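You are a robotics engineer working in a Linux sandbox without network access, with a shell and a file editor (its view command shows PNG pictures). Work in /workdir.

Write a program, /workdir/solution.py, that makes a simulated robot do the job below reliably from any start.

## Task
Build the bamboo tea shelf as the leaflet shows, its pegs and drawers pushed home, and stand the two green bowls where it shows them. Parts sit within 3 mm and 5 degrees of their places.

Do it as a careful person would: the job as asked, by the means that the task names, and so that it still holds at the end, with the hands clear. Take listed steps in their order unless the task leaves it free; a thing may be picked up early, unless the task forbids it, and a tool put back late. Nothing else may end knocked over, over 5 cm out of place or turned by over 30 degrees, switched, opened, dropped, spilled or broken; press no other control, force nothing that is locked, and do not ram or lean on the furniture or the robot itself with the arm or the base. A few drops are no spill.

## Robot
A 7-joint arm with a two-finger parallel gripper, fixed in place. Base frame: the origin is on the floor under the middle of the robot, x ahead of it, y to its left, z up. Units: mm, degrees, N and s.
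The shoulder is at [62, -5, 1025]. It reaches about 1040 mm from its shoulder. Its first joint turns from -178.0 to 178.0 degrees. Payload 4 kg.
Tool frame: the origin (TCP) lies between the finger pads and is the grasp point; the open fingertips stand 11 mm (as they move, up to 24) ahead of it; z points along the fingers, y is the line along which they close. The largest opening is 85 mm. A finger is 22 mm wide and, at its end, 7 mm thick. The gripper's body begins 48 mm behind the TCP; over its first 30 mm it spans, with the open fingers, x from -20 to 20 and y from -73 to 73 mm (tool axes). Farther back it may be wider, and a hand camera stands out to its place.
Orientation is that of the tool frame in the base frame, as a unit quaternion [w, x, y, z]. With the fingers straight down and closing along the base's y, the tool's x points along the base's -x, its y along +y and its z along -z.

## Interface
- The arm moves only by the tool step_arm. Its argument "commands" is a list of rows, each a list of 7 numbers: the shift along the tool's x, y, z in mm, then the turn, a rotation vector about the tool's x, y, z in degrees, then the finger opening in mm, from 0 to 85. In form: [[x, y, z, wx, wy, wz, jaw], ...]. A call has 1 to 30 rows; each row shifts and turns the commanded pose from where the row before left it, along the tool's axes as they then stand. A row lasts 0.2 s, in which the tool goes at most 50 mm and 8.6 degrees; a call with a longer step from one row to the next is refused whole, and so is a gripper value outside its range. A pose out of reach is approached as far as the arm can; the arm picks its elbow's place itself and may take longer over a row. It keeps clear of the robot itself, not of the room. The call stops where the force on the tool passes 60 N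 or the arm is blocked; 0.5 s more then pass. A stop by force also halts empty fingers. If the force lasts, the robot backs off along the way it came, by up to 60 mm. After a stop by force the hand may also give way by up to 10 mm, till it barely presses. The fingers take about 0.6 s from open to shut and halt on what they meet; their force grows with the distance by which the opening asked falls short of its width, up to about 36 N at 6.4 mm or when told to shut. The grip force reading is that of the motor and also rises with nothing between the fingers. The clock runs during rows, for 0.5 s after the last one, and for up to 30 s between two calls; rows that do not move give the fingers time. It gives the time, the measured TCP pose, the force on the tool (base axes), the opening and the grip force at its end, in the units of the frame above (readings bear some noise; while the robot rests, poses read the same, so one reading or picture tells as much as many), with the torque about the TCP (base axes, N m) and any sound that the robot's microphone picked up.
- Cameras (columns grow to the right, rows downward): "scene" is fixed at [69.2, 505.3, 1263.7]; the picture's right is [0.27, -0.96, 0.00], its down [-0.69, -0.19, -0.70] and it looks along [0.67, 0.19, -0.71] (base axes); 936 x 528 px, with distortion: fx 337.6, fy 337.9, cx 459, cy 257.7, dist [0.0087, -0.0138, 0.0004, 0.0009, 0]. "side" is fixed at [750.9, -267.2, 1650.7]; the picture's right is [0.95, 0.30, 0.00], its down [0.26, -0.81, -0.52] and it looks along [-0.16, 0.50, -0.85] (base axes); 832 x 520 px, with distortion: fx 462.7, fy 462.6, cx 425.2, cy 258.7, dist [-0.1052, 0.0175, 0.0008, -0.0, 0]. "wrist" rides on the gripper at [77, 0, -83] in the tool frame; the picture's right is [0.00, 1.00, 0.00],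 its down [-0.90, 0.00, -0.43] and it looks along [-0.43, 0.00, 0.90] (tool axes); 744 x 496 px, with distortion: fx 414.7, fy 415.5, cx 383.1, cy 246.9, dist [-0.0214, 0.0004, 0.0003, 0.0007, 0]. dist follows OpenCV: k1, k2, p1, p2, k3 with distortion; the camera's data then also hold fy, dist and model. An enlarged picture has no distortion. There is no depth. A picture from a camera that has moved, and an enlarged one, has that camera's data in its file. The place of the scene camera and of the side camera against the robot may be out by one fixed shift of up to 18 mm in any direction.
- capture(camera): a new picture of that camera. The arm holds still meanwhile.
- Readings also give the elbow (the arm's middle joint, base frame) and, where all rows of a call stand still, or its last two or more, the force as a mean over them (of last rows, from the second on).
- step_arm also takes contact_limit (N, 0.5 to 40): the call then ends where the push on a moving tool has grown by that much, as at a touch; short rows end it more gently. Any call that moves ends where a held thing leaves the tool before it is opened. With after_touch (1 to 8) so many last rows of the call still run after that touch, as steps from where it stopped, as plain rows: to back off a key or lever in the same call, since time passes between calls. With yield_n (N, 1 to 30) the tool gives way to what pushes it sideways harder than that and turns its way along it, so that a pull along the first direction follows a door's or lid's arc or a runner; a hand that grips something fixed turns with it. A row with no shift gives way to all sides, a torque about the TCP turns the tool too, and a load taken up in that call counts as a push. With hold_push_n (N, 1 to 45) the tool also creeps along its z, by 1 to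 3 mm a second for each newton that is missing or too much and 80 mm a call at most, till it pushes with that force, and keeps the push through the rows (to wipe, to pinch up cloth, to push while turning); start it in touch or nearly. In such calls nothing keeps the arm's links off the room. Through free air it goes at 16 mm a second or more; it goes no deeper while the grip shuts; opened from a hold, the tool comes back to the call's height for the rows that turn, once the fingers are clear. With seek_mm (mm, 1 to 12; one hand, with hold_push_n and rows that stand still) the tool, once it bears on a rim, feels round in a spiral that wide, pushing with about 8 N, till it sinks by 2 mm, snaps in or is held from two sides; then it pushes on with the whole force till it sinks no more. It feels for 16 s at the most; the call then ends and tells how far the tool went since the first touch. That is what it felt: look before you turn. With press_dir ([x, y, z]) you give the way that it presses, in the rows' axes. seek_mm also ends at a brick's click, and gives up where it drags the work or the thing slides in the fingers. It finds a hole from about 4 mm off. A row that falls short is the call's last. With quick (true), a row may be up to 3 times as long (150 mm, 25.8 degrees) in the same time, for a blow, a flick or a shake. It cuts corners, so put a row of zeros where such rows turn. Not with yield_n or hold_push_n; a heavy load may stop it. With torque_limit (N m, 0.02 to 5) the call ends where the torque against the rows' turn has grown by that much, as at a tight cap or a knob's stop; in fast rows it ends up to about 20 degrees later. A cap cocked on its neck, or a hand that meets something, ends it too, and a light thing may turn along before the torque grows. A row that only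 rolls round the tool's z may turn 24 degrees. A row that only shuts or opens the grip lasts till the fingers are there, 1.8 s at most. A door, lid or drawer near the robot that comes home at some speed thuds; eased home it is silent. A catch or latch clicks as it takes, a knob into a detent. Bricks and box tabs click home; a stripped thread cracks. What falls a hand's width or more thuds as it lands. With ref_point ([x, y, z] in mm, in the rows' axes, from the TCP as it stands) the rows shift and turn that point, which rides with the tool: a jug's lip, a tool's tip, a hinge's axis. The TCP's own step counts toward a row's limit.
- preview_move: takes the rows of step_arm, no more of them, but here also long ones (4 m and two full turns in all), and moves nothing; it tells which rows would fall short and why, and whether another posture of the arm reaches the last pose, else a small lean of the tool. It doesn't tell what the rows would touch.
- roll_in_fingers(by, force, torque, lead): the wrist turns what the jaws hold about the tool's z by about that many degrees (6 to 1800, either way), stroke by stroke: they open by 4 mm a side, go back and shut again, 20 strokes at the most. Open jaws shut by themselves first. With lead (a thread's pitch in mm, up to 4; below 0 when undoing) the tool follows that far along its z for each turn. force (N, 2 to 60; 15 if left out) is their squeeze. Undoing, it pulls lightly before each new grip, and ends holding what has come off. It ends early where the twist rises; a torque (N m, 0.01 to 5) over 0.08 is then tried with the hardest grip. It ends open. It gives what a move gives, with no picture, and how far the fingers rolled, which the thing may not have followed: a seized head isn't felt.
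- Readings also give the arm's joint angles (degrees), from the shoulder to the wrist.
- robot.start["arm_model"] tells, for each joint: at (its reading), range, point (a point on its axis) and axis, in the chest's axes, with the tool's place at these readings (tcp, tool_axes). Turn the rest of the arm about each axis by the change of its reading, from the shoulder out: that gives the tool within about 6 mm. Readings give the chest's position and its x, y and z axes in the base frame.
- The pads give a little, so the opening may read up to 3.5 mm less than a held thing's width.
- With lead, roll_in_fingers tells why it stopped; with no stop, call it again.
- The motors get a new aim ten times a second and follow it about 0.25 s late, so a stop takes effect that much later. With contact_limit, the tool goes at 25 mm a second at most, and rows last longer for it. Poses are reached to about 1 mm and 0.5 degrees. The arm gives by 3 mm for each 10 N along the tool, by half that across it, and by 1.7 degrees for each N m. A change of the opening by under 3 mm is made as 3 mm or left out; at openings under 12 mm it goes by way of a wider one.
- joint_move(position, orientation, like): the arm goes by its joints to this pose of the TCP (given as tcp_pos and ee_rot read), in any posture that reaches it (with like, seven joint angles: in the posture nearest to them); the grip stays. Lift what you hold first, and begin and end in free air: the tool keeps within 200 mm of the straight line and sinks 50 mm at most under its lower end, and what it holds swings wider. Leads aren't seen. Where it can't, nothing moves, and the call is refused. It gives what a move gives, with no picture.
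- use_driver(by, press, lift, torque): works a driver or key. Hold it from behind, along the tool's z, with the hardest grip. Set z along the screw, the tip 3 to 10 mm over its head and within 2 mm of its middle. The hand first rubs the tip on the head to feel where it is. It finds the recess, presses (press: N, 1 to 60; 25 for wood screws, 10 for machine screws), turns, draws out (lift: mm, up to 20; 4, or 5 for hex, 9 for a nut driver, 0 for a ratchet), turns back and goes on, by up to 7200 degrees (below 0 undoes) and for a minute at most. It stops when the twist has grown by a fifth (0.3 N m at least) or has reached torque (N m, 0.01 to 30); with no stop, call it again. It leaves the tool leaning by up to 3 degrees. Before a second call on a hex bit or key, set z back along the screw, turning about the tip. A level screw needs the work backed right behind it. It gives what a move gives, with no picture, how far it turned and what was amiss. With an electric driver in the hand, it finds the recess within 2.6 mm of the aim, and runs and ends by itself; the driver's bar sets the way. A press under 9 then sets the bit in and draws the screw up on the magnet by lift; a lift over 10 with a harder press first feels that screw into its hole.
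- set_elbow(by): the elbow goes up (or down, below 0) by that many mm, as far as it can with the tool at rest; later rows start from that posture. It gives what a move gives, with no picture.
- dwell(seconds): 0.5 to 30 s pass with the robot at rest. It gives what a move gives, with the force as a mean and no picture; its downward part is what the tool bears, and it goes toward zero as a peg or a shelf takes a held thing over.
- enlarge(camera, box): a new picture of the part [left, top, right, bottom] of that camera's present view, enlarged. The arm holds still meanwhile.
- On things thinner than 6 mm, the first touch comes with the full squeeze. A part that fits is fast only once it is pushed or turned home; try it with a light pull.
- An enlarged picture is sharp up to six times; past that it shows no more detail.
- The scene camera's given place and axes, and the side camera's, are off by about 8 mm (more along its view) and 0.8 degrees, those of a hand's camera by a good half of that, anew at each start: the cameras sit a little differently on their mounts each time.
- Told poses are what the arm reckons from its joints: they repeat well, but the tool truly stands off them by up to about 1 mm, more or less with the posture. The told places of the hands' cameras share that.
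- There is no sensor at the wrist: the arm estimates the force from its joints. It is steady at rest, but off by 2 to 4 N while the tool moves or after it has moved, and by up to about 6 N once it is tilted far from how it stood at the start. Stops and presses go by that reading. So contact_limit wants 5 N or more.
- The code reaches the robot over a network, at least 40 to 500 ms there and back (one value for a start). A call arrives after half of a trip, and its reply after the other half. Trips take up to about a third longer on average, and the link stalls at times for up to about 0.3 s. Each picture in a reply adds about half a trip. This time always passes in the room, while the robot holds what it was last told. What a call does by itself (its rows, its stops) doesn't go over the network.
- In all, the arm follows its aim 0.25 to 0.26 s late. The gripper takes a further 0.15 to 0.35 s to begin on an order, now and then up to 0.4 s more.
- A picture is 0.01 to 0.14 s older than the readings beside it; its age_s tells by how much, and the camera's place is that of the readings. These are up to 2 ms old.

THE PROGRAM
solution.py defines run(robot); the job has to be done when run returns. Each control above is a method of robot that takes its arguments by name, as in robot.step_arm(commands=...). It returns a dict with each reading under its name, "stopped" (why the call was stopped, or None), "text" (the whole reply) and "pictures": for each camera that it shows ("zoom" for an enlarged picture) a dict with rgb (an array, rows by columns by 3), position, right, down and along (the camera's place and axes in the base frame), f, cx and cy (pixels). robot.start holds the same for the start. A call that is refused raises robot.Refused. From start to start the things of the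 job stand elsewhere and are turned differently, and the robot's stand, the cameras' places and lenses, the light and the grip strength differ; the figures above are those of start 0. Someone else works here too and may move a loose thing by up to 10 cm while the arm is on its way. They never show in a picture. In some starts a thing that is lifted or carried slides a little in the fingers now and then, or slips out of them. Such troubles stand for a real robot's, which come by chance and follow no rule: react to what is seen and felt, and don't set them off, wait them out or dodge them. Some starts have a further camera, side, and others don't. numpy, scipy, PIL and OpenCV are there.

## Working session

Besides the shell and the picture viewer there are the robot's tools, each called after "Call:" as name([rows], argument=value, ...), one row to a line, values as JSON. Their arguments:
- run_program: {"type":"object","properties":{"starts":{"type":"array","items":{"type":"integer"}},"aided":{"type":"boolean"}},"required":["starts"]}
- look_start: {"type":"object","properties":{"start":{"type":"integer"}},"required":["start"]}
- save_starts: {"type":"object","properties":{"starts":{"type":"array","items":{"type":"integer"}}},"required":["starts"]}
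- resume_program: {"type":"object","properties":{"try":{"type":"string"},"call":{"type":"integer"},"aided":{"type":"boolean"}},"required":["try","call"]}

Start 0 reads:
time_s: 0.0
tcp_pos: [489.8, -40.7, 1081.9]
ee_rot: [-0.001, 0.0, 1.0, 0.0]
contact_force: [0.0, 0.0, 0.0]
wrist_torque: [0.0, 0.0, 0.0]
finger_gap: 85.2
gripper_force: 0.1
joint angles: [17.6, 17.6, 32.7, 81.1, -9.4, 84.2, -165.1]
elbow: [185.9, 32.9, 1424.9]
chest position: [-0.2, 0.1, 1024.8]
chest axes: [[1.0, -0.0002, 0.0], [0.0002, 1.0, 0.0], [0.0, 0.0, 1.0]]
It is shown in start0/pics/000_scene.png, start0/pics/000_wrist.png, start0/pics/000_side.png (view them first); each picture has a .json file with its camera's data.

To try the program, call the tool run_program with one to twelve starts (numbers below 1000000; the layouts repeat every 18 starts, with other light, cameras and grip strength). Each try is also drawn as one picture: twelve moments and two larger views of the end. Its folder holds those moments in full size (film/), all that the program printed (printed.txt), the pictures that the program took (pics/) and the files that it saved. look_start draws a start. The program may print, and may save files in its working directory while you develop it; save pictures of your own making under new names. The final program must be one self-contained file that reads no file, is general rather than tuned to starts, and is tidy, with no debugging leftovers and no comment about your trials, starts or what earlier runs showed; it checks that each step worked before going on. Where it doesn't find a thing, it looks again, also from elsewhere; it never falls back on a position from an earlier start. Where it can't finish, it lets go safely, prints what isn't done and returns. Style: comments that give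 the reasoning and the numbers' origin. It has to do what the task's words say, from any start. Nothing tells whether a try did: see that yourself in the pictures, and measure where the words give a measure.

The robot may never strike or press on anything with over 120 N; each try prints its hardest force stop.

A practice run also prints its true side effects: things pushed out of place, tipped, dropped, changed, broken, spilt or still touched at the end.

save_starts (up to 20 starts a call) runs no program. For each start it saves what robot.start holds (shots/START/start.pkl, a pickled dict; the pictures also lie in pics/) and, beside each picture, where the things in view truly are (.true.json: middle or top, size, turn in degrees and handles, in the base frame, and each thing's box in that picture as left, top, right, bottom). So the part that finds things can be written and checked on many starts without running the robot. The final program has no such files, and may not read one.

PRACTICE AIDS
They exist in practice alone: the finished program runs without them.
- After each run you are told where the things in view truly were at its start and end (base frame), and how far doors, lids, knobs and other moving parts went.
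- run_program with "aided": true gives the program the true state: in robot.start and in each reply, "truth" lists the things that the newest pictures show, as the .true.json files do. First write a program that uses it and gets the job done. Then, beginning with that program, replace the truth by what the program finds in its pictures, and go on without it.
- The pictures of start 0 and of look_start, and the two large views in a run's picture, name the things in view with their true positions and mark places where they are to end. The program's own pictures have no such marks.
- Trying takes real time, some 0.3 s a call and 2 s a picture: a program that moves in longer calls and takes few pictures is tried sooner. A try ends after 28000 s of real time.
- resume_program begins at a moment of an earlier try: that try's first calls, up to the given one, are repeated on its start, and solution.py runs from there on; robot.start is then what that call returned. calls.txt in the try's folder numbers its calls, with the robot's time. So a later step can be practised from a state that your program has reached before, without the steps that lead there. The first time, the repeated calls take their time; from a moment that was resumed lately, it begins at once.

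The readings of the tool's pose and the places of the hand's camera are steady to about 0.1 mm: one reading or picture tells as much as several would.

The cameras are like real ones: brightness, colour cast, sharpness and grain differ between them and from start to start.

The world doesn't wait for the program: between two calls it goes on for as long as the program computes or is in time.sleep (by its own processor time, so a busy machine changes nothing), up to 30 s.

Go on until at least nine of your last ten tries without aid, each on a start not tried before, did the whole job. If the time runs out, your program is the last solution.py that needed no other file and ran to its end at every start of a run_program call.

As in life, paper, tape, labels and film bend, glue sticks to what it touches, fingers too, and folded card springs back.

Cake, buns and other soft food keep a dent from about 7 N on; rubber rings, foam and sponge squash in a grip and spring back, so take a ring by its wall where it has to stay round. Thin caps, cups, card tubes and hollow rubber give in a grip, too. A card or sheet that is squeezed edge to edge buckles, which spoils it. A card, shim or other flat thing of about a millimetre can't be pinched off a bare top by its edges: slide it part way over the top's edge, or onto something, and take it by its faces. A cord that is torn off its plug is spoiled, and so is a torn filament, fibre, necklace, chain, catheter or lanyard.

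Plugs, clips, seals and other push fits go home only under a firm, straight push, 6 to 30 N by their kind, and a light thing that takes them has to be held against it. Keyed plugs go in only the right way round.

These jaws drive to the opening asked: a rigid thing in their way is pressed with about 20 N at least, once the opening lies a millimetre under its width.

```bash
cd /workdir; ls -laR . | head -50; for f in start0/pics/*.json; do echo $f; cat $f; echo; done; nproc; free -g; python3 -c "import numpy, scipy, cv2, PIL; print(numpy.__version__, scipy.__version__, cv2.__version__, PIL.__version__)"
```

```text
.:
total 16
drwxr-xr-x  4 agent agent 4096 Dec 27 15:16 .
drwxr-xr-x 22 root  root  4096 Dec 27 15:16 ..
drwxr-xr-x  2 agent agent 4096 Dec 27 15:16 pics
drwxr-xr-x  3 agent agent 4096 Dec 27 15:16 start0

./pics:
total 8
drwxr-xr-x 2 agent agent 4096 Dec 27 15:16 .
drwxr-xr-x 4 agent agent 4096 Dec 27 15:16 ..

./start0:
total 12
drwxr-xr-x 3 agent agent 4096 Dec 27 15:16 .
drwxr-xr-x 4 agent agent 4096 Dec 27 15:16 ..
drwxr-xr-x 2 agent agent 4096 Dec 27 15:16 pics

./start0/pics:
total 1844
drwxr-xr-x 2 agent agent   4096 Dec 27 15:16 .
drwxr-xr-x 3 agent agent   4096 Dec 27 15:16 ..
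-rw-r--r-- 1 agent agent    270 Jan  1  1970 000_scene.json
-rw-r--r-- 1 agent agent 723367 Jan  1  1970 000_scene.png
-rw-r--r-- 1 agent agent    272 Jan  1  1970 000_side.json
-rw-r--r-- 1 agent agent 611283 Jan  1  1970 000_side.png
-rw-r--r-- 1 agent agent    271 Jan  1  1970 000_wrist.json
-rw-r--r-- 1 agent agent 524928 Jan  1  1970 000_wrist.png
start0/pics/000_scene.json
{"position": [69.2, 505.3, 1263.7], "right": [0.266, -0.964, 0.0], "down": [-0.6891, -0.1902, -0.6993], "along": [0.6741, 0.186, -0.7148], "f": 337.6, "cx": 459.0, "cy": 257.7, "fy": 337.9, "dist": [0.0087, -0.0138, 0.0004, 0.0009, 0], "model": "radial", "age_s": 0.066}
start0/pics/000_side.json
{"position": [750.9, -267.2, 1650.7], "right": [0.9538, 0.3004, 0.0], "down": [0.2557, -0.8119, -0.5249], "along": [-0.1577, 0.5006, -0.8512], "f": 462.7, "cx": 425.2, "cy": 258.7, "fy": 462.6, "dist": [-0.1052, 0.0175, 0.0008, -0.0, 0], "model": "radial", "age_s": 0.096}
start0/pics/000_wrist.json
{"position": [412.6, -40.6, 1165.4], "right": [0.001, 1.0, -0.001], "down": [0.9035, -0.0005, 0.4288], "along": [0.4288, -0.0014, -0.9035], "f": 414.7, "cx": 383.1, "cy": 246.9, "fy": 415.5, "dist": [-0.0214, 0.0004, 0.0003, 0.0007, 0], "model": "radial", "age_s": 0.028}
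2
               total        used        free      shared  buff/cache   available
Mem:               3           0           3           0           0           3
Swap:              0           0           0
2.3.5 1.16.1 4.12.0 12.3.0
```

View /workdir/start0/pics/000_scene.png

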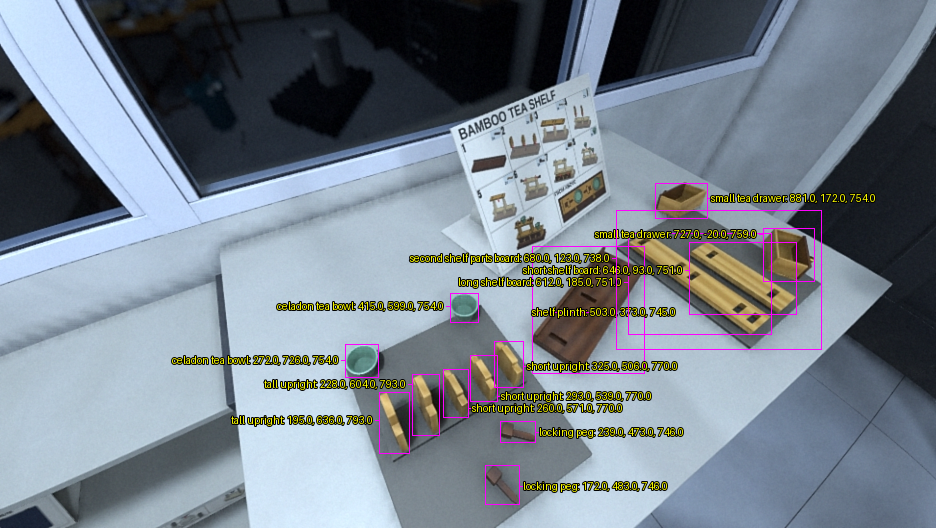

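View /workdir/start0/pics/000_wrist.png

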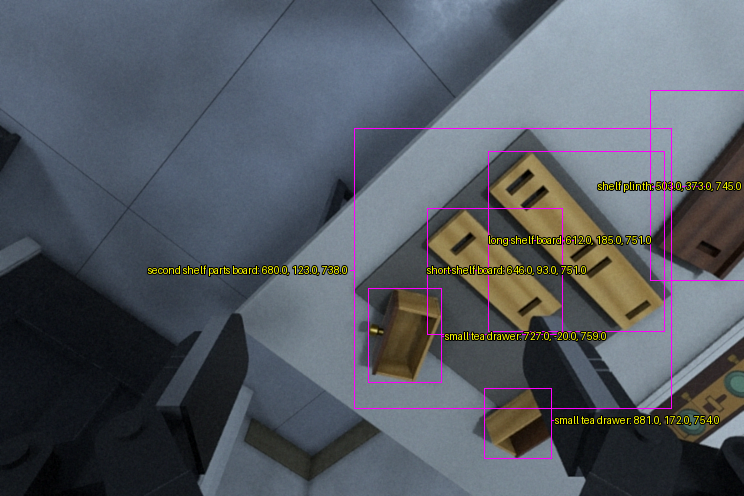

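View /workdir/start0/pics/000_side.png

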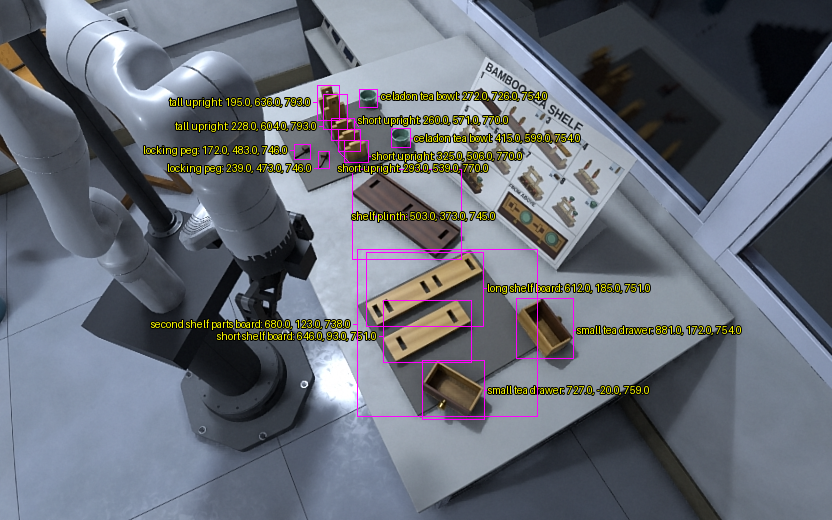

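Call:
save_starts(starts=[0,1,2,3,4,5,6,7,8,9,10,11,12,13,14,15,16,17])

```text
shots/0: start.pkl, pics/000_scene.true.json, pics/000_wrist.true.json, pics/000_side.true.json
shots/1: start.pkl, pics/000_scene.true.json, pics/000_wrist.true.json, pics/000_side.true.json
shots/2: start.pkl, pics/000_scene.true.json, pics/000_wrist.true.json, pics/000_side.true.json
shots/3: start.pkl, pics/000_scene.true.json, pics/000_wrist.true.json, pics/000_side.true.json
shots/4: start.pkl, pics/000_scene.true.json, pics/000_wrist.true.json, pics/000_side.true.json
shots/5: start.pkl, pics/000_scene.true.json, pics/000_wrist.true.json, pics/000_side.true.json
shots/6: start.pkl, pics/000_scene.true.json, pics/000_wrist.true.json, pics/000_side.true.json
shots/7: start.pkl, pics/000_scene.true.json, pics/000_wrist.true.json, pics/000_side.true.json
shots/8: start.pkl, pics/000_scene.true.json, pics/000_wrist.true.json, pics/000_side.true.json
shots/9: start.pkl, pics/000_scene.true.json, pics/000_wrist.true.json, pics/000_side.true.json
shots/10: start.pkl, pics/000_scene.true.json, pics/000_wrist.true.json, pics/000_side.true.json
shots/11: start.pkl, pics/000_scene.true.json, pics/000_wrist.true.json, pics/000_side.true.json
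shots/12: start.pkl, pics/000_scene.true.json, pics/000_wrist.true.json, pics/000_side.true.json
shots/13: start.pkl, pics/000_scene.true.json, pics/000_wrist.true.json, pics/000_side.true.json
shots/14: start.pkl, pics/000_scene.true.json, pics/000_wrist.true.json, pics/000_side.true.json
shots/15: start.pkl, pics/000_scene.true.json, pics/000_wrist.true.json, pics/000_side.true.json
shots/16: start.pkl, pics/000_scene.true.json, pics/000_wrist.true.json, pics/000_side.true.json
shots/17: start.pkl, pics/000_scene.true.json, pics/000_wrist.true.json, pics/000_side.true.json
```

```bash
cd /workdir; ls -R shots/0; cat shots/0/pics/000_scene.true.json; echo; python3 -c "
import pickle
s=pickle.load(open('shots/0/start.pkl','rb'))
for k,v in s.items():
    if k=='pictures':
        for c,p in v.items(): print(c,{a:(b.shape if hasattr(b,'shape') else b) for a,b in p.items()})
    else: print(k,repr(v))
"
```

```text
shots/0:
pics
start.pkl

shots/0/pics:
000_scene.json
000_scene.png
000_scene.true.json
000_side.json
000_side.png
000_side.true.json
000_wrist.json
000_wrist.png
000_wrist.true.json
{"time_s": 0.0, "things": [{"name": "shelf plinth", "centre": [503.0, 373.0, 745.0], "size": [276.0, 90.0, 30.0], "yaw": -25.0, "tilt": 0, "foot_top_z": [730.0, 760.0], "box": [532, 246, 644, 373]}, {"name": "short upright", "centre": [260.0, 571.0, 770.0], "size": [10.0, 56.0, 62.0], "yaw": -45.0, "tilt": 0, "foot_top_z": [739.0, 801.0], "box": [443, 369, 468, 417]}, {"name": "short upright", "centre": [293.0, 539.0, 770.0], "size": [10.0, 56.0, 62.0], "yaw": -45.0, "tilt": 0, "foot_top_z": [739.0, 801.0], "box": [470, 355, 497, 401]}, {"name": "short upright", "centre": [325.0, 506.0, 770.0], "size": [10.0, 56.0, 62.0], "yaw": -45.0, "tilt": 0, "foot_top_z": [739.0, 801.0], "box":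 [494, 341, 523, 387]}, {"name": "tall upright", "centre": [195.0, 636.0, 793.0], "size": [10.0, 56.0, 109.0], "yaw": -45.0, "tilt": 0, "foot_top_z": [739.0, 848.0], "box": [379, 392, 409, 453]}, {"name": "tall upright", "centre": [228.0, 604.0, 793.0], "size": [10.0, 56.0, 109.0], "yaw": -45.0, "tilt": 0, "foot_top_z": [739.0, 848.0], "box": [412, 374, 439, 435]}, {"name": "long shelf board", "centre": [612.0, 185.0, 751.0], "size": [260.0, 56.0, 10.0], "yaw": 47.0, "tilt": 0, "foot_top_z": [746.0, 756.0], "box": [628, 233, 771, 334]}, {"name": "short shelf board", "centre": [646.0, 93.0, 751.0], "size": [176.0, 56.0, 10.0], "yaw": 47.0, "tilt": 0, "foot_top_z": [746.0, 756.0], "box": [689, 242, 796, 314]}, {"name": "locking peg", "centre": [172.0, 483.0, 746.0], "size": [47.0, 16.0, 17.0], "yaw": -119.0, "tilt": 0, "foot_top_z": [738.0, 755.0], "box": [485, 465, 519, 504]}, {"name": "small tea drawer", "centre": [727.0, -20.0, 759.0], "size": [103.0, 73.0, 43.0], "yaw": -15.0, "tilt": 0, "foot_top_z": [738.0, 781.0], "box": [763, 228, 814, 281]}, {"name": "locking peg", "centre": [239.0, 473.0, 746.0], "size": [47.0, 16.0, 17.0], "yaw": -88.0, "tilt": 0, "foot_top_z": [738.0, 755.0], "box": [500, 421, 535, 442]}, {"name": "small tea drawer", "centre": [881.0, 172.0, 754.0], "size": [103.0, 73.0, 43.0], "yaw": 137.0, "tilt": 10, "foot_top_z": [727.0, 782.0], "box": [655, 183, 707, 218]}, {"name": "celadon tea bowl", "centre": [272.0, 726.0, 754.0], "size": [50.0, 50.0, 32.0], "yaw": -55.0, "tilt": 0, "foot_top_z": [738.0, 770.0], "box": [345, 344, 378, 377]}, {"name": "celadon tea bowl", "centre": [415.0, 599.0, 754.0], "size": [50.0, 50.0, 32.0], "yaw": 121.0, "tilt": 0, "foot_top_z": [738.0, 770.0], "box": [450, 293, 478, 322]}, {"name": "second shelf parts board", "centre":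 [680.0, 123.0, 738.0], "size": [270.0, 290.0, 16.0], "yaw": -43.0, "tilt": 0, "foot_top_z": [730.0, 746.0], "box": [616, 210, 821, 349]}]}
stopped None
text 'time_s: 0.0\ntcp_pos: [489.8, -40.7, 1081.9]\nee_rot: [-0.001, 0.0, 1.0, 0.0]\ncontact_force: [0.0, 0.0, 0.0]\nwrist_torque: [0.0, 0.0, 0.0]\nfinger_gap: 85.2\ngripper_force: 0.1\njoint angles: [17.6, 17.6, 32.7, 81.1, -9.4, 84.2, -165.1]\nelbow: [185.9, 32.9, 1424.9]\nchest position: [-0.2, 0.1, 1024.8]\nchest axes: [[1.0, -0.0002, 0.0], [0.0002, 1.0, 0.0], [0.0, 0.0, 1.0]]'
time_s 0.0
tcp_pos [489.8, -40.7, 1081.9]
ee_rot [-0.001, 0.0, 1.0, 0.0]
contact_force [0.0, 0.0, 0.0]
wrist_torque [0.0, 0.0, 0.0]
finger_gap 85.2
gripper_force 0.1
joint angles [17.6, 17.6, 32.7, 81.1, -9.4, 84.2, -165.1]
elbow [185.9, 32.9, 1424.9]
chest position [-0.2, 0.1, 1024.8]
chest axes [[1.0, -0.0002, 0.0], [0.0002, 1.0, 0.0], [0.0, 0.0, 1.0]]
scene {'position': (3,), 'right': (3,), 'down': (3,), 'along': (3,), 'f': 337.6, 'cx': 459.0, 'cy': 257.7, 'fy': 337.9, 'dist': (5,), 'model': 'radial', 'age_s': 0.066, 'rgb': (528, 936, 3)}
wrist {'position': (3,), 'right': (3,), 'down': (3,), 'along': (3,), 'f': 414.7, 'cx': 383.1, 'cy': 246.9, 'fy': 415.5, 'dist': (5,), 'model': 'radial', 'age_s': 0.028, 'rgb': (496, 744, 3)}
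side {'position': (3,), 'right': (3,), 'down': (3,), 'along': (3,), 'f': 462.7, 'cx': 425.2, 'cy': 258.7, 'fy': 462.6, 'dist': (5,), 'model': 'radial', 'age_s': 0.096, 'rgb': (520, 832, 3)}
arm_model {'at': [17.59, 17.62, 32.75, 81.06, -9.44, 84.17, -165.09], 'range': [[-175.0, 175.0], [-126.0, 126.0], [-175.0, 175.0], [2.0, 145.0], [-175.0, 175.0], [-117.0, 117.0], [-175.0, 175.0]], 'point': [[60.0, 0.0, -128.4], [61.6, -5.1, 0.0], [124.2, 8.0, 200.5], [186.5, 33.4, 400.0], [388.3, -13.8, 377.4], [490.2, -40.8, 366.5], [489.9, -40.6, 199.0]], 'axis': [[0.0, 0.0, 1.0], [-0.3022, 0.9532, 0.0], [-0.2885, -0.0915, -0.9531], [0.2373, 0.9575, -0.1637], [-0.9612, 0.2558, 0.1033], [0.2572, 0.9664, -0.0006], [0.0018, 0.0001, 1.0]], 'slides': [False, False, False, False, False, False, False], 'tcp': [489.7, -40.6, 57.0], 'tool_axes': [[-1.0, -0.0001, 0.0018], [-0.0001, 1.0, -0.0001], [-0.0018, -0.0001, -1.0]]}
```

```bash
cd /workdir; python3 -c "
import json,glob,pickle
for i in range(18):
    d={}
    for c in ['scene','wrist','side']:
        try: t=json.load(open(f'shots/{i}/pics/000_{c}.true.json'))
        except: continue
        for th in t['things']:
            d[(th['name'],tuple(th['centre']))]=th
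    s=pickle.load(open(f'shots/{i}/start.pkl','rb'))
    print('---',i,list(s['pictures']),s['tcp_pos'],s['chest position'],s['arm_model']['point'][1])
    for k in sorted(d): 
        th=d[k]; print('  ',th['name'],th['centre'],th['size'],th['yaw'],th['tilt'],{a:b for a,b in th.items() if a not in('name','centre','size','yaw','tilt','box')})
" | head -130
python3 -c "
from PIL import Image
ims=[Image.open(f'/workdir/shots/{i}/pics/000_scene.png') for i in range(18)]
print([i.size for i in ims])
for k in range(3):
    M=Image.new('RGB',(1900,1620))
    for j in range(6):
        im=ims[k*6+j]; im.thumbnail((950,540)); M.paste(im,((j%2)*950,(j//2)*540))
    M.save(f'/tmp/m{k}.png')
"
```

```text
--- 0 ['scene', 'wrist', 'side'] [489.8, -40.7, 1081.9] [-0.2, 0.1, 1024.8] [61.6, -5.1, 0.0]
   celadon tea bowl [272.0, 726.0, 754.0] [50.0, 50.0, 32.0] -55.0 0 {'foot_top_z': [738.0, 770.0]}
   celadon tea bowl [415.0, 599.0, 754.0] [50.0, 50.0, 32.0] 121.0 0 {'foot_top_z': [738.0, 770.0]}
   locking peg [172.0, 483.0, 746.0] [47.0, 16.0, 17.0] -119.0 0 {'foot_top_z': [738.0, 755.0]}
   locking peg [239.0, 473.0, 746.0] [47.0, 16.0, 17.0] -88.0 0 {'foot_top_z': [738.0, 755.0]}
   long shelf board [612.0, 185.0, 751.0] [260.0, 56.0, 10.0] 47.0 0 {'foot_top_z': [746.0, 756.0]}
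   second shelf parts board [680.0, 123.0, 738.0] [270.0, 290.0, 16.0] -43.0 0 {'foot_top_z': [730.0, 746.0]}
   shelf plinth [503.0, 373.0, 745.0] [276.0, 90.0, 30.0] -25.0 0 {'foot_top_z': [730.0, 760.0]}
   short shelf board [646.0, 93.0, 751.0] [176.0, 56.0, 10.0] 47.0 0 {'foot_top_z': [746.0, 756.0]}
   short upright [260.0, 571.0, 770.0] [10.0, 56.0, 62.0] -45.0 0 {'foot_top_z': [739.0, 801.0]}
   short upright [293.0, 539.0, 770.0] [10.0, 56.0, 62.0] -45.0 0 {'foot_top_z': [739.0, 801.0]}
   short upright [325.0, 506.0, 770.0] [10.0, 56.0, 62.0] -45.0 0 {'foot_top_z': [739.0, 801.0]}
   small tea drawer [727.0, -20.0, 759.0] [103.0, 73.0, 43.0] -15.0 0 {'foot_top_z': [738.0, 781.0]}
   small tea drawer [881.0, 172.0, 754.0] [103.0, 73.0, 43.0] 137.0 10 {'foot_top_z': [727.0, 782.0]}
   tall upright [195.0, 636.0, 793.0] [10.0, 56.0, 109.0] -45.0 0 {'foot_top_z': [739.0, 848.0]}
   tall upright [228.0, 604.0, 793.0] [10.0, 56.0, 109.0] -45.0 0 {'foot_top_z': [739.0, 848.0]}
--- 1 ['scene', 'wrist', 'side'] [460.9, -288.7, 1019.6] [-0.0, 0.1, 1024.7] [58.2, -5.1, 0.0]
   celadon tea bowl [639.0, 299.0, 750.0] [50.0, 50.0, 32.0] -14.0 18 {'foot_top_z': [725.0, 774.0]}
   celadon tea bowl [683.0, 143.0, 746.0] [50.0, 50.0, 32.0] 22.0 0 {'foot_top_z': [730.0, 762.0]}
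   locking peg [350.0, 288.0, 746.0] [47.0, 16.0, 17.0] 122.0 0 {'foot_top_z': [738.0, 755.0]}
   locking peg [352.0, 124.0, 743.0] [47.0, 16.0, 17.0] 71.0 12 {'foot_top_z': [730.0, 757.0]}
   long shelf board [448.0, -254.0, 751.0] [260.0, 56.0, 10.0] 4.0 0 {'foot_top_z': [746.0, 756.0]}
   second shelf parts board [454.0, -345.0, 738.0] [270.0, 290.0, 16.0] -86.0 0 {'foot_top_z': [730.0, 746.0]}
   shelf leaflet [805.0, -125.0, 863.0] [420.0, 193.0, 265.0] -87.0 0 {'foot_top_z': [730.0, 995.0]}
   shelf plinth [520.0, -42.0, 745.0] [276.0, 90.0, 30.0] -91.0 0 {'foot_top_z': [730.0, 760.0]}
   short shelf board [409.0, -345.0, 751.0] [176.0, 56.0, 10.0] 4.0 0 {'foot_top_z': [746.0, 756.0]}
   short upright [488.0, 178.0, 770.0] [10.0, 56.0, 62.0] -90.0 0 {'foot_top_z': [739.0, 801.0]}
   short upright [488.0, 224.0, 770.0] [10.0, 56.0, 62.0] -90.0 0 {'foot_top_z': [739.0, 801.0]}
   short upright [488.0, 270.0, 770.0] [10.0, 56.0, 62.0] -90.0 0 {'foot_top_z': [739.0, 801.0]}
   small tea drawer [390.0, -481.0, 759.0] [103.0, 73.0, 43.0] 92.0 0 {'foot_top_z': [738.0, 781.0]}
   small tea drawer [596.0, -454.0, 759.0] [103.0, 73.0, 43.0] 101.0 0 {'foot_top_z': [738.0, 781.0]}
   tall upright [488.0, 316.0, 793.0] [10.0, 56.0, 109.0] -90.0 0 {'foot_top_z': [739.0, 848.0]}
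   tall upright [488.0, 362.0, 793.0] [10.0, 56.0, 109.0] -90.0 0 {'foot_top_z': [739.0, 848.0]}
--- 2 ['scene', 'wrist', 'side'] [527.9, 11.0, 1041.4] [-0.2, -0.2, 1024.7] [56.9, -4.4, 0.0]
   celadon tea bowl [595.0, -30.0, 746.0] [50.0, 50.0, 32.0] 118.0 0 {'foot_top_z': [730.0, 762.0]}
   celadon tea bowl [665.0, 177.0, 746.0] [50.0, 50.0, 32.0] -80.0 0 {'foot_top_z': [730.0, 762.0]}
   first shelf parts board [428.0, 120.0, 739.0] [260.0, 290.0, 18.0] -90.0 0 {'foot_top_z': [730.0, 748.0]}
   locking peg [293.0, 10.0, 746.0] [47.0, 16.0, 17.0] 102.0 0 {'foot_top_z': [738.0, 755.0]}
   locking peg [324.0, 129.0, 746.0] [47.0, 16.0, 17.0] -5.0 0 {'foot_top_z': [738.0, 755.0]}
   long shelf board [432.0, -416.0, 751.0] [260.0, 56.0, 10.0] -1.0 0 {'foot_top_z': [746.0, 756.0]}
   shelf leaflet [759.0, -182.0, 863.0] [420.0, 193.0, 265.0] -85.0 0 {'foot_top_z': [730.0, 995.0]}
   shelf plinth [467.0, -209.0, 745.0] [276.0, 90.0, 30.0] -100.0 0 {'foot_top_z': [730.0, 760.0]}
   short shelf board [385.0, -503.0, 751.0] [176.0, 56.0, 10.0] -1.0 0 {'foot_top_z': [746.0, 756.0]}
   short upright [438.0, 28.0, 770.0] [10.0, 56.0, 62.0] -90.0 0 {'foot_top_z': [739.0, 801.0]}
   short upright [438.0, 74.0, 770.0] [10.0, 56.0, 62.0] -90.0 0 {'foot_top_z': [739.0, 801.0]}
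   short upright [438.0, 120.0, 770.0] [10.0, 56.0, 62.0] -90.0 0 {'foot_top_z': [739.0, 801.0]}
   small tea drawer [293.0, -633.0, 759.0] [103.0, 73.0, 43.0] -115.0 0 {'foot_top_z': [738.0, 781.0]}
   small tea drawer [665.0, -563.0, 751.0] [103.0, 73.0, 43.0] -139.0 0 {'foot_top_z': [730.0, 773.0]}
   tall upright [438.0, 166.0, 793.0] [10.0, 56.0, 109.0] -90.0 0 {'foot_top_z': [739.0, 848.0]}
   tall upright [438.0, 212.0, 793.0] [10.0, 56.0, 109.0] -90.0 0 {'foot_top_z': [739.0, 848.0]}
--- 3 ['scene', 'wrist', 'side'] [443.2, 4.1, 1070.6] [-0.2, -0.1, 1024.9] [64.4, 3.0, 0.0]
   celadon tea bowl [439.0, 507.0, 754.0] [50.0, 50.0, 32.0] -67.0 0 {'foot_top_z': [738.0, 770.0]}
   celadon tea bowl [458.0, 716.0, 746.0] [50.0, 50.0, 32.0] 164.0 0 {'foot_top_z': [730.0, 762.0]}
   locking peg [209.0, 455.0, 746.0] [47.0, 16.0, 17.0] 25.0 0 {'foot_top_z': [738.0, 755.0]}
   locking peg [290.0, 360.0, 746.0] [47.0, 16.0, 17.0] -118.0 0 {'foot_top_z': [738.0, 755.0]}
   long shelf board [658.0, 159.0, 751.0] [260.0, 56.0, 10.0] 45.0 0 {'foot_top_z': [746.0, 756.0]}
   second shelf parts board [723.0, 94.0, 738.0] [270.0, 290.0, 16.0] -45.0 0 {'foot_top_z': [730.0, 746.0]}
   shelf plinth [534.0, 334.0, 745.0] [276.0, 90.0, 30.0] -44.0 0 {'foot_top_z': [730.0, 760.0]}
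   short shelf board [689.0, 65.0, 751.0] [176.0, 56.0, 10.0] 45.0 0 {'foot_top_z': [746.0, 756.0]}
   short upright [296.0, 536.0, 770.0] [10.0, 56.0, 62.0] -45.0 0 {'foot_top_z': [739.0, 801.0]}
   short upright [328.0, 503.0, 770.0] [10.0, 56.0, 62.0] -45.0 0 {'foot_top_z': [739.0, 801.0]}
   short upright [361.0, 471.0, 770.0] [10.0, 56.0, 62.0] -45.0 0 {'foot_top_z': [739.0, 801.0]}
   small tea drawer [728.0, -95.0, 759.0] [103.0, 73.0, 43.0] 79.0 0 {'foot_top_z': [738.0, 781.0]}
   small tea drawer [846.0, 204.0, 755.0] [103.0, 73.0, 43.0] 134.0 13 {'foot_top_z': [726.0, 785.0]}
   tall upright [231.0, 601.0, 793.0] [10.0, 56.0, 109.0] -45.0 0 {'foot_top_z': [739.0, 848.0]}
   tall upright [263.0, 568.0, 793.0] [10.0, 56.0, 109.0] -45.0 0 {'foot_top_z': [739.0, 848.0]}
--- 4 ['scene', 'wrist', 'side'] [257.5, -392.9, 1056.7] [0.2, -0.1, 1024.9] [55.3, -2.6, 0.0]
   celadon tea bowl [525.0, 81.0, 754.0] [50.0, 50.0, 32.0] -105.0 0 {'foot_top_z': [738.0, 770.0]}
   celadon tea bowl [669.0, 246.0, 746.0] [50.0, 50.0, 32.0] 33.0 0 {'foot_top_z': [730.0, 762.0]}
   locking peg [291.0, -22.0, 738.0] [47.0, 16.0, 17.0] 122.0 0 {'foot_top_z': [730.0, 747.0]}
   locking peg [378.0, 182.0, 746.0] [47.0, 16.0, 17.0] -112.0 0 {'foot_top_z': [738.0, 755.0]}
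   long shelf board [392.0, -361.0, 751.0] [260.0, 56.0, 10.0] 5.0 0 {'foot_top_z': [746.0, 756.0]}
   second shelf parts board [401.0, -452.0, 738.0] [270.0, 290.0, 16.0] -85.0 0 {'foot_top_z': [730.0, 746.0]}
   shelf plinth [462.0, -124.0, 745.0] [276.0, 90.0, 30.0] -58.0 0 {'foot_top_z': [730.0, 760.0]}
   short shelf board [356.0, -452.0, 751.0] [176.0, 56.0, 10.0] 5.0 0 {'foot_top_z': [746.0, 756.0]}
   short upright [438.0, 78.0, 770.0] [10.0, 56.0, 62.0] -90.0 0 {'foot_top_z': [739.0, 801.0]}
   short upright [438.0, 124.0, 770.0] [10.0, 56.0, 62.0] -90.0 0 {'foot_top_z': [739.0, 801.0]}
   short upright [438.0, 170.0, 770.0] [10.0, 56.0, 62.0] -90.0 0 {'foot_top_z': [739.0, 801.0]}
   small tea drawer [317.0, -555.0, 759.0] [103.0, 73.0, 43.0] 108.0 0 {'foot_top_z': [738.0, 781.0]}
   small tea drawer [567.0, -538.0, 758.0] [103.0, 73.0, 43.0] 71.0 9 {'foot_top_z': [727.0, 788.0]}
   tall upright [438.0, 216.0, 793.0] [10.0, 56.0, 109.0] -90.0 0 {'foot_top_z': [739.0, 848.0]}
   tall upright [438.0, 262.0, 793.0] [10.0, 56.0, 109.0] -90.0 0 {'foot_top_z': [739.0, 848.0]}
--- 5 ['scene', 'wrist', 'side'] [119.3, -413.5, 997.8] [0.1, -0.1, 1024.9] [54.7, -0.7, 0.0]
   celadon tea bowl [516.0, 144.0, 754.0] [50.0, 50.0, 32.0] 21.0 0 {'foot_top_z': [738.0, 770.0]}
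   celadon tea bowl [565.0, -86.0, 746.0] [50.0, 50.0, 32.0] -62.0 0 {'foot_top_z': [730.0, 762.0]}
   locking peg [292.0, 9.0, 746.0] [47.0, 16.0, 17.0] 100.0 0 {'foot_top_z': [738.0, 755.0]}
   locking peg [315.0, 141.0, 746.0] [47.0, 16.0, 17.0] 91.0 0 {'foot_top_z': [738.0, 755.0]}
   long shelf board [435.0, -454.0, 751.0] [260.0, 56.0, 10.0] -2.0 0 {'foot_top_z': [746.0, 756.0]}
   second shelf parts board [432.0, -546.0, 738.0] [270.0, 290.0, 16.0] -92.0 0 {'foot_top_z': [730.0, 746.0]}
   shelf plinth [463.0, -236.0, 745.0] [276.0, 90.0, 30.0] -88.0 0 {'foot_top_z': [730.0, 760.0]}
   short shelf board [387.0, -540.0, 751.0] [176.0, 56.0, 10.0] -2.0 0 {'foot_top_z': [746.0, 756.0]}
   short upright [438.0, -22.0, 770.0] [10.0, 56.0, 62.0] -90.0 0 {'foot_top_z': [739.0, 801.0]}
   short upright [438.0, 24.0, 770.0] [10.0, 56.0, 62.0] -90.0 0 {'foot_top_z': [739.0, 801.0]}
   short upright [438.0, 70.0, 770.0] [10.0, 56.0, 62.0] -90.0 0 {'foot_top_z': [739.0, 801.0]}
   small tea drawer [393.0, -681.0, 759.0] [103.0, 73.0, 43.0] 163.0 10 {'foot_top_z': [730.0, 789.0]}
   small tea drawer [714.0, -613.0, 751.0] [103.0, 73.0, 43.0] 68.0 0 {'foot_top_z': [730.0, 773.0]}
   tall upright [438.0, 116.0, 793.0] [10.0, 56.0, 109.0] -90.0 0 {'foot_top_z': [739.0, 848.0]}
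   tall upright [438.0, 162.0, 793.0] [10.0, 56.0, 109.0] -90.0 0 {'foot_top_z': [739.0, 848.0]}
--- 6 ['scene', 'wrist', 'side'] [313.5, 336.6, 998.0] [-0.1, 0.1, 1024.8] [64.2, -3.3, 0.0]
   celadon tea bowl [307.0, 737.0, 754.0] [50.0, 50.0, 32.0] -77.0 0 {'foot_top_z': [738.0, 770.0]}
   celadon tea bowl [439.0, 695.0, 746.0] [50.0, 50.0, 32.0] 123.0 0 {'foot_top_z': [730.0, 762.0]}
   first shelf parts board [289.0, 600.0, 739.0] [260.0, 290.0, 18.0] -45.0 0 {'foot_top_z': [730.0, 748.0]}
   locking peg [175.0, 526.0, 746.0] [47.0, 16.0, 17.0] 158.0 0 {'foot_top_z': [738.0, 755.0]}
   locking peg [378.0, 434.0, 738.0] [47.0, 16.0, 17.0] 105.0 0 {'foot_top_z': [730.0, 747.0]}
   long shelf board [636.0, 208.0, 751.0] [260.0, 56.0, 10.0] 48.0 0 {'foot_top_z': [746.0, 756.0]}
   shelf plinth [532.0, 415.0, 745.0] [276.0, 90.0, 30.0] -40.0 0 {'foot_top_z': [730.0, 760.0]}
   short shelf board [671.0, 115.0, 751.0] [176.0, 56.0, 10.0] 48.0 0 {'foot_top_z': [746.0, 756.0]}
   short upright [296.0, 607.0, 770.0] [10.0, 56.0, 62.0] -45.0 0 {'foot_top_z': [739.0, 801.0]}
   short upright [328.0, 574.0, 770.0] [10.0, 56.0, 62.0] -45.0 0 {'foot_top_z': [739.0, 801.0]}
   short upright [361.0, 542.0, 770.0] [10.0, 56.0, 62.0] -45.0 0 {'foot_top_z': [739.0, 801.0]}
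   small tea drawer [725.0, -10.0, 759.0] [103.0, 73.0, 43.0] -10.0 0 {'foot_top_z': [738.0, 781.0]}
   small tea drawer [851.0, 262.0, 756.0] [103.0, 73.0, 43.0] -100.0 5 {'foot_top_z': [730.0, 782.0]}
   tall upright [231.0, 672.0, 793.0] [10.0, 56.0, 109.0] -45.0 0 {'foot_top_z': [739.0, 848.0]}
   tall upright [263.0, 639.0, 793.0] [10.0, 56.0, 109.0] -45.0 0 {'foot_top_z': [739.0, 848.0]}
--- 7 ['scene', 'wrist', 'side'] [249.6, -386.1, 1063.3] [-0.0, -0.3, 1024.8] [55.2, -2.4, 0.0]
   celadon tea bowl [621.0, 91.0, 754.0] [50.0, 50.0, 32.0] -96.0 0 {'foot_top_z': [738.0, 770.0]}
   celadon tea bowl [654.0, -18.0, 746.0] [50.0, 50.0, 32.0] 32.0 0 {'foot_top_z': [730.0, 762.0]}
   locking peg [345.0, 121.0, 746.0] [47.0, 16.0, 17.0] -104.0 0 {'foot_top_z': [738.0, 755.0]}
   locking peg [367.0, -106.0, 738.0] [47.0, 16.0, 17.0] -169.0 0 {'foot_top_z': [730.0, 747.0]}
   long shelf board [437.0, -464.0, 751.0] [260.0, 56.0, 10.0] 5.0 0 {'foot_top_z': [746.0, 756.0]}
   second shelf parts board [446.0, -555.0, 738.0] [270.0, 290.0, 16.0] -85.0 0 {'foot_top_z': [730.0, 746.0]}
   shelf plinth [510.0, -244.0, 745.0] [276.0, 90.0, 30.0] -90.0 0 {'foot_top_z': [730.0, 760.0]}
   short shelf board [400.0, -555.0, 751.0] [176.0, 56.0, 10.0] 5.0 0 {'foot_top_z': [746.0, 756.0]}
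   short upright [488.0, -22.0, 770.0] [10.0, 56.0, 62.0] -90.0 0 {'foot_top_z': [739.0, 801.0]}
   short upright [488.0, 24.0, 770.0] [10.0, 56.0, 62.0] -90.0 0 {'foot_top_z': [739.0, 801.0]}
   short upright [488.0, 70.0, 770.0] [10.0, 56.0, 62.0] -90.0 0 {'foot_top_z': [739.0, 801.0]}
   small tea drawer [343.0, -680.0, 759.0] [103.0, 73.0, 43.0] 1.0 0 {'foot_top_z': [738.0, 781.0]}
   small tea drawer [614.0, -632.0, 757.0] [103.0, 73.0, 43.0] 78.0 10 {'foot_top_z': [727.0, 786.0]}
   tall upright [488.0, 116.0, 793.0] [10.0, 56.0, 109.0] -90.0 0 {'foot_top_z': [739.0, 848.0]}
   tall upright [488.0, 162.0, 793.0] [10.0, 56.0, 109.0] -90.0 0 {'foot_top_z': [739.0, 848.0]}
[(936, 528), (936, 528), (936, 528), (936, 528), (936, 528), (936, 528), (936, 528), (936, 528), (936, 528), (936, 528), (936, 528), (936, 528), (936, 528), (936, 528), (936, 528), (936, 528), (936, 528), (936, 528)]Traceback (most recent call last):
  File "<string>", line 13, in <module>
    th=d[k]; print('  ',th['name'],th['centre'],th['size'],th['yaw'],th['tilt'],{a:b for a,b in th.items() if a not in('name','centre','size','yaw','tilt','box')})
             ~~~~~^^^^^^^^^^^^^^^^^^^^^^^^^^^^^^^^^^^^^^^^^^^^^^^^^^^^^^^^^^^^^^^^^^^^^^^^^^^^^^^^^^^^^^^^^^^^^^^^^^^^^^^^^^^^^^^^^^^^^^^^^^^^^^^^^^^^^^^^^^^^^^^^^
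BrokenPipeError: [Errno 32] Broken pipe
```

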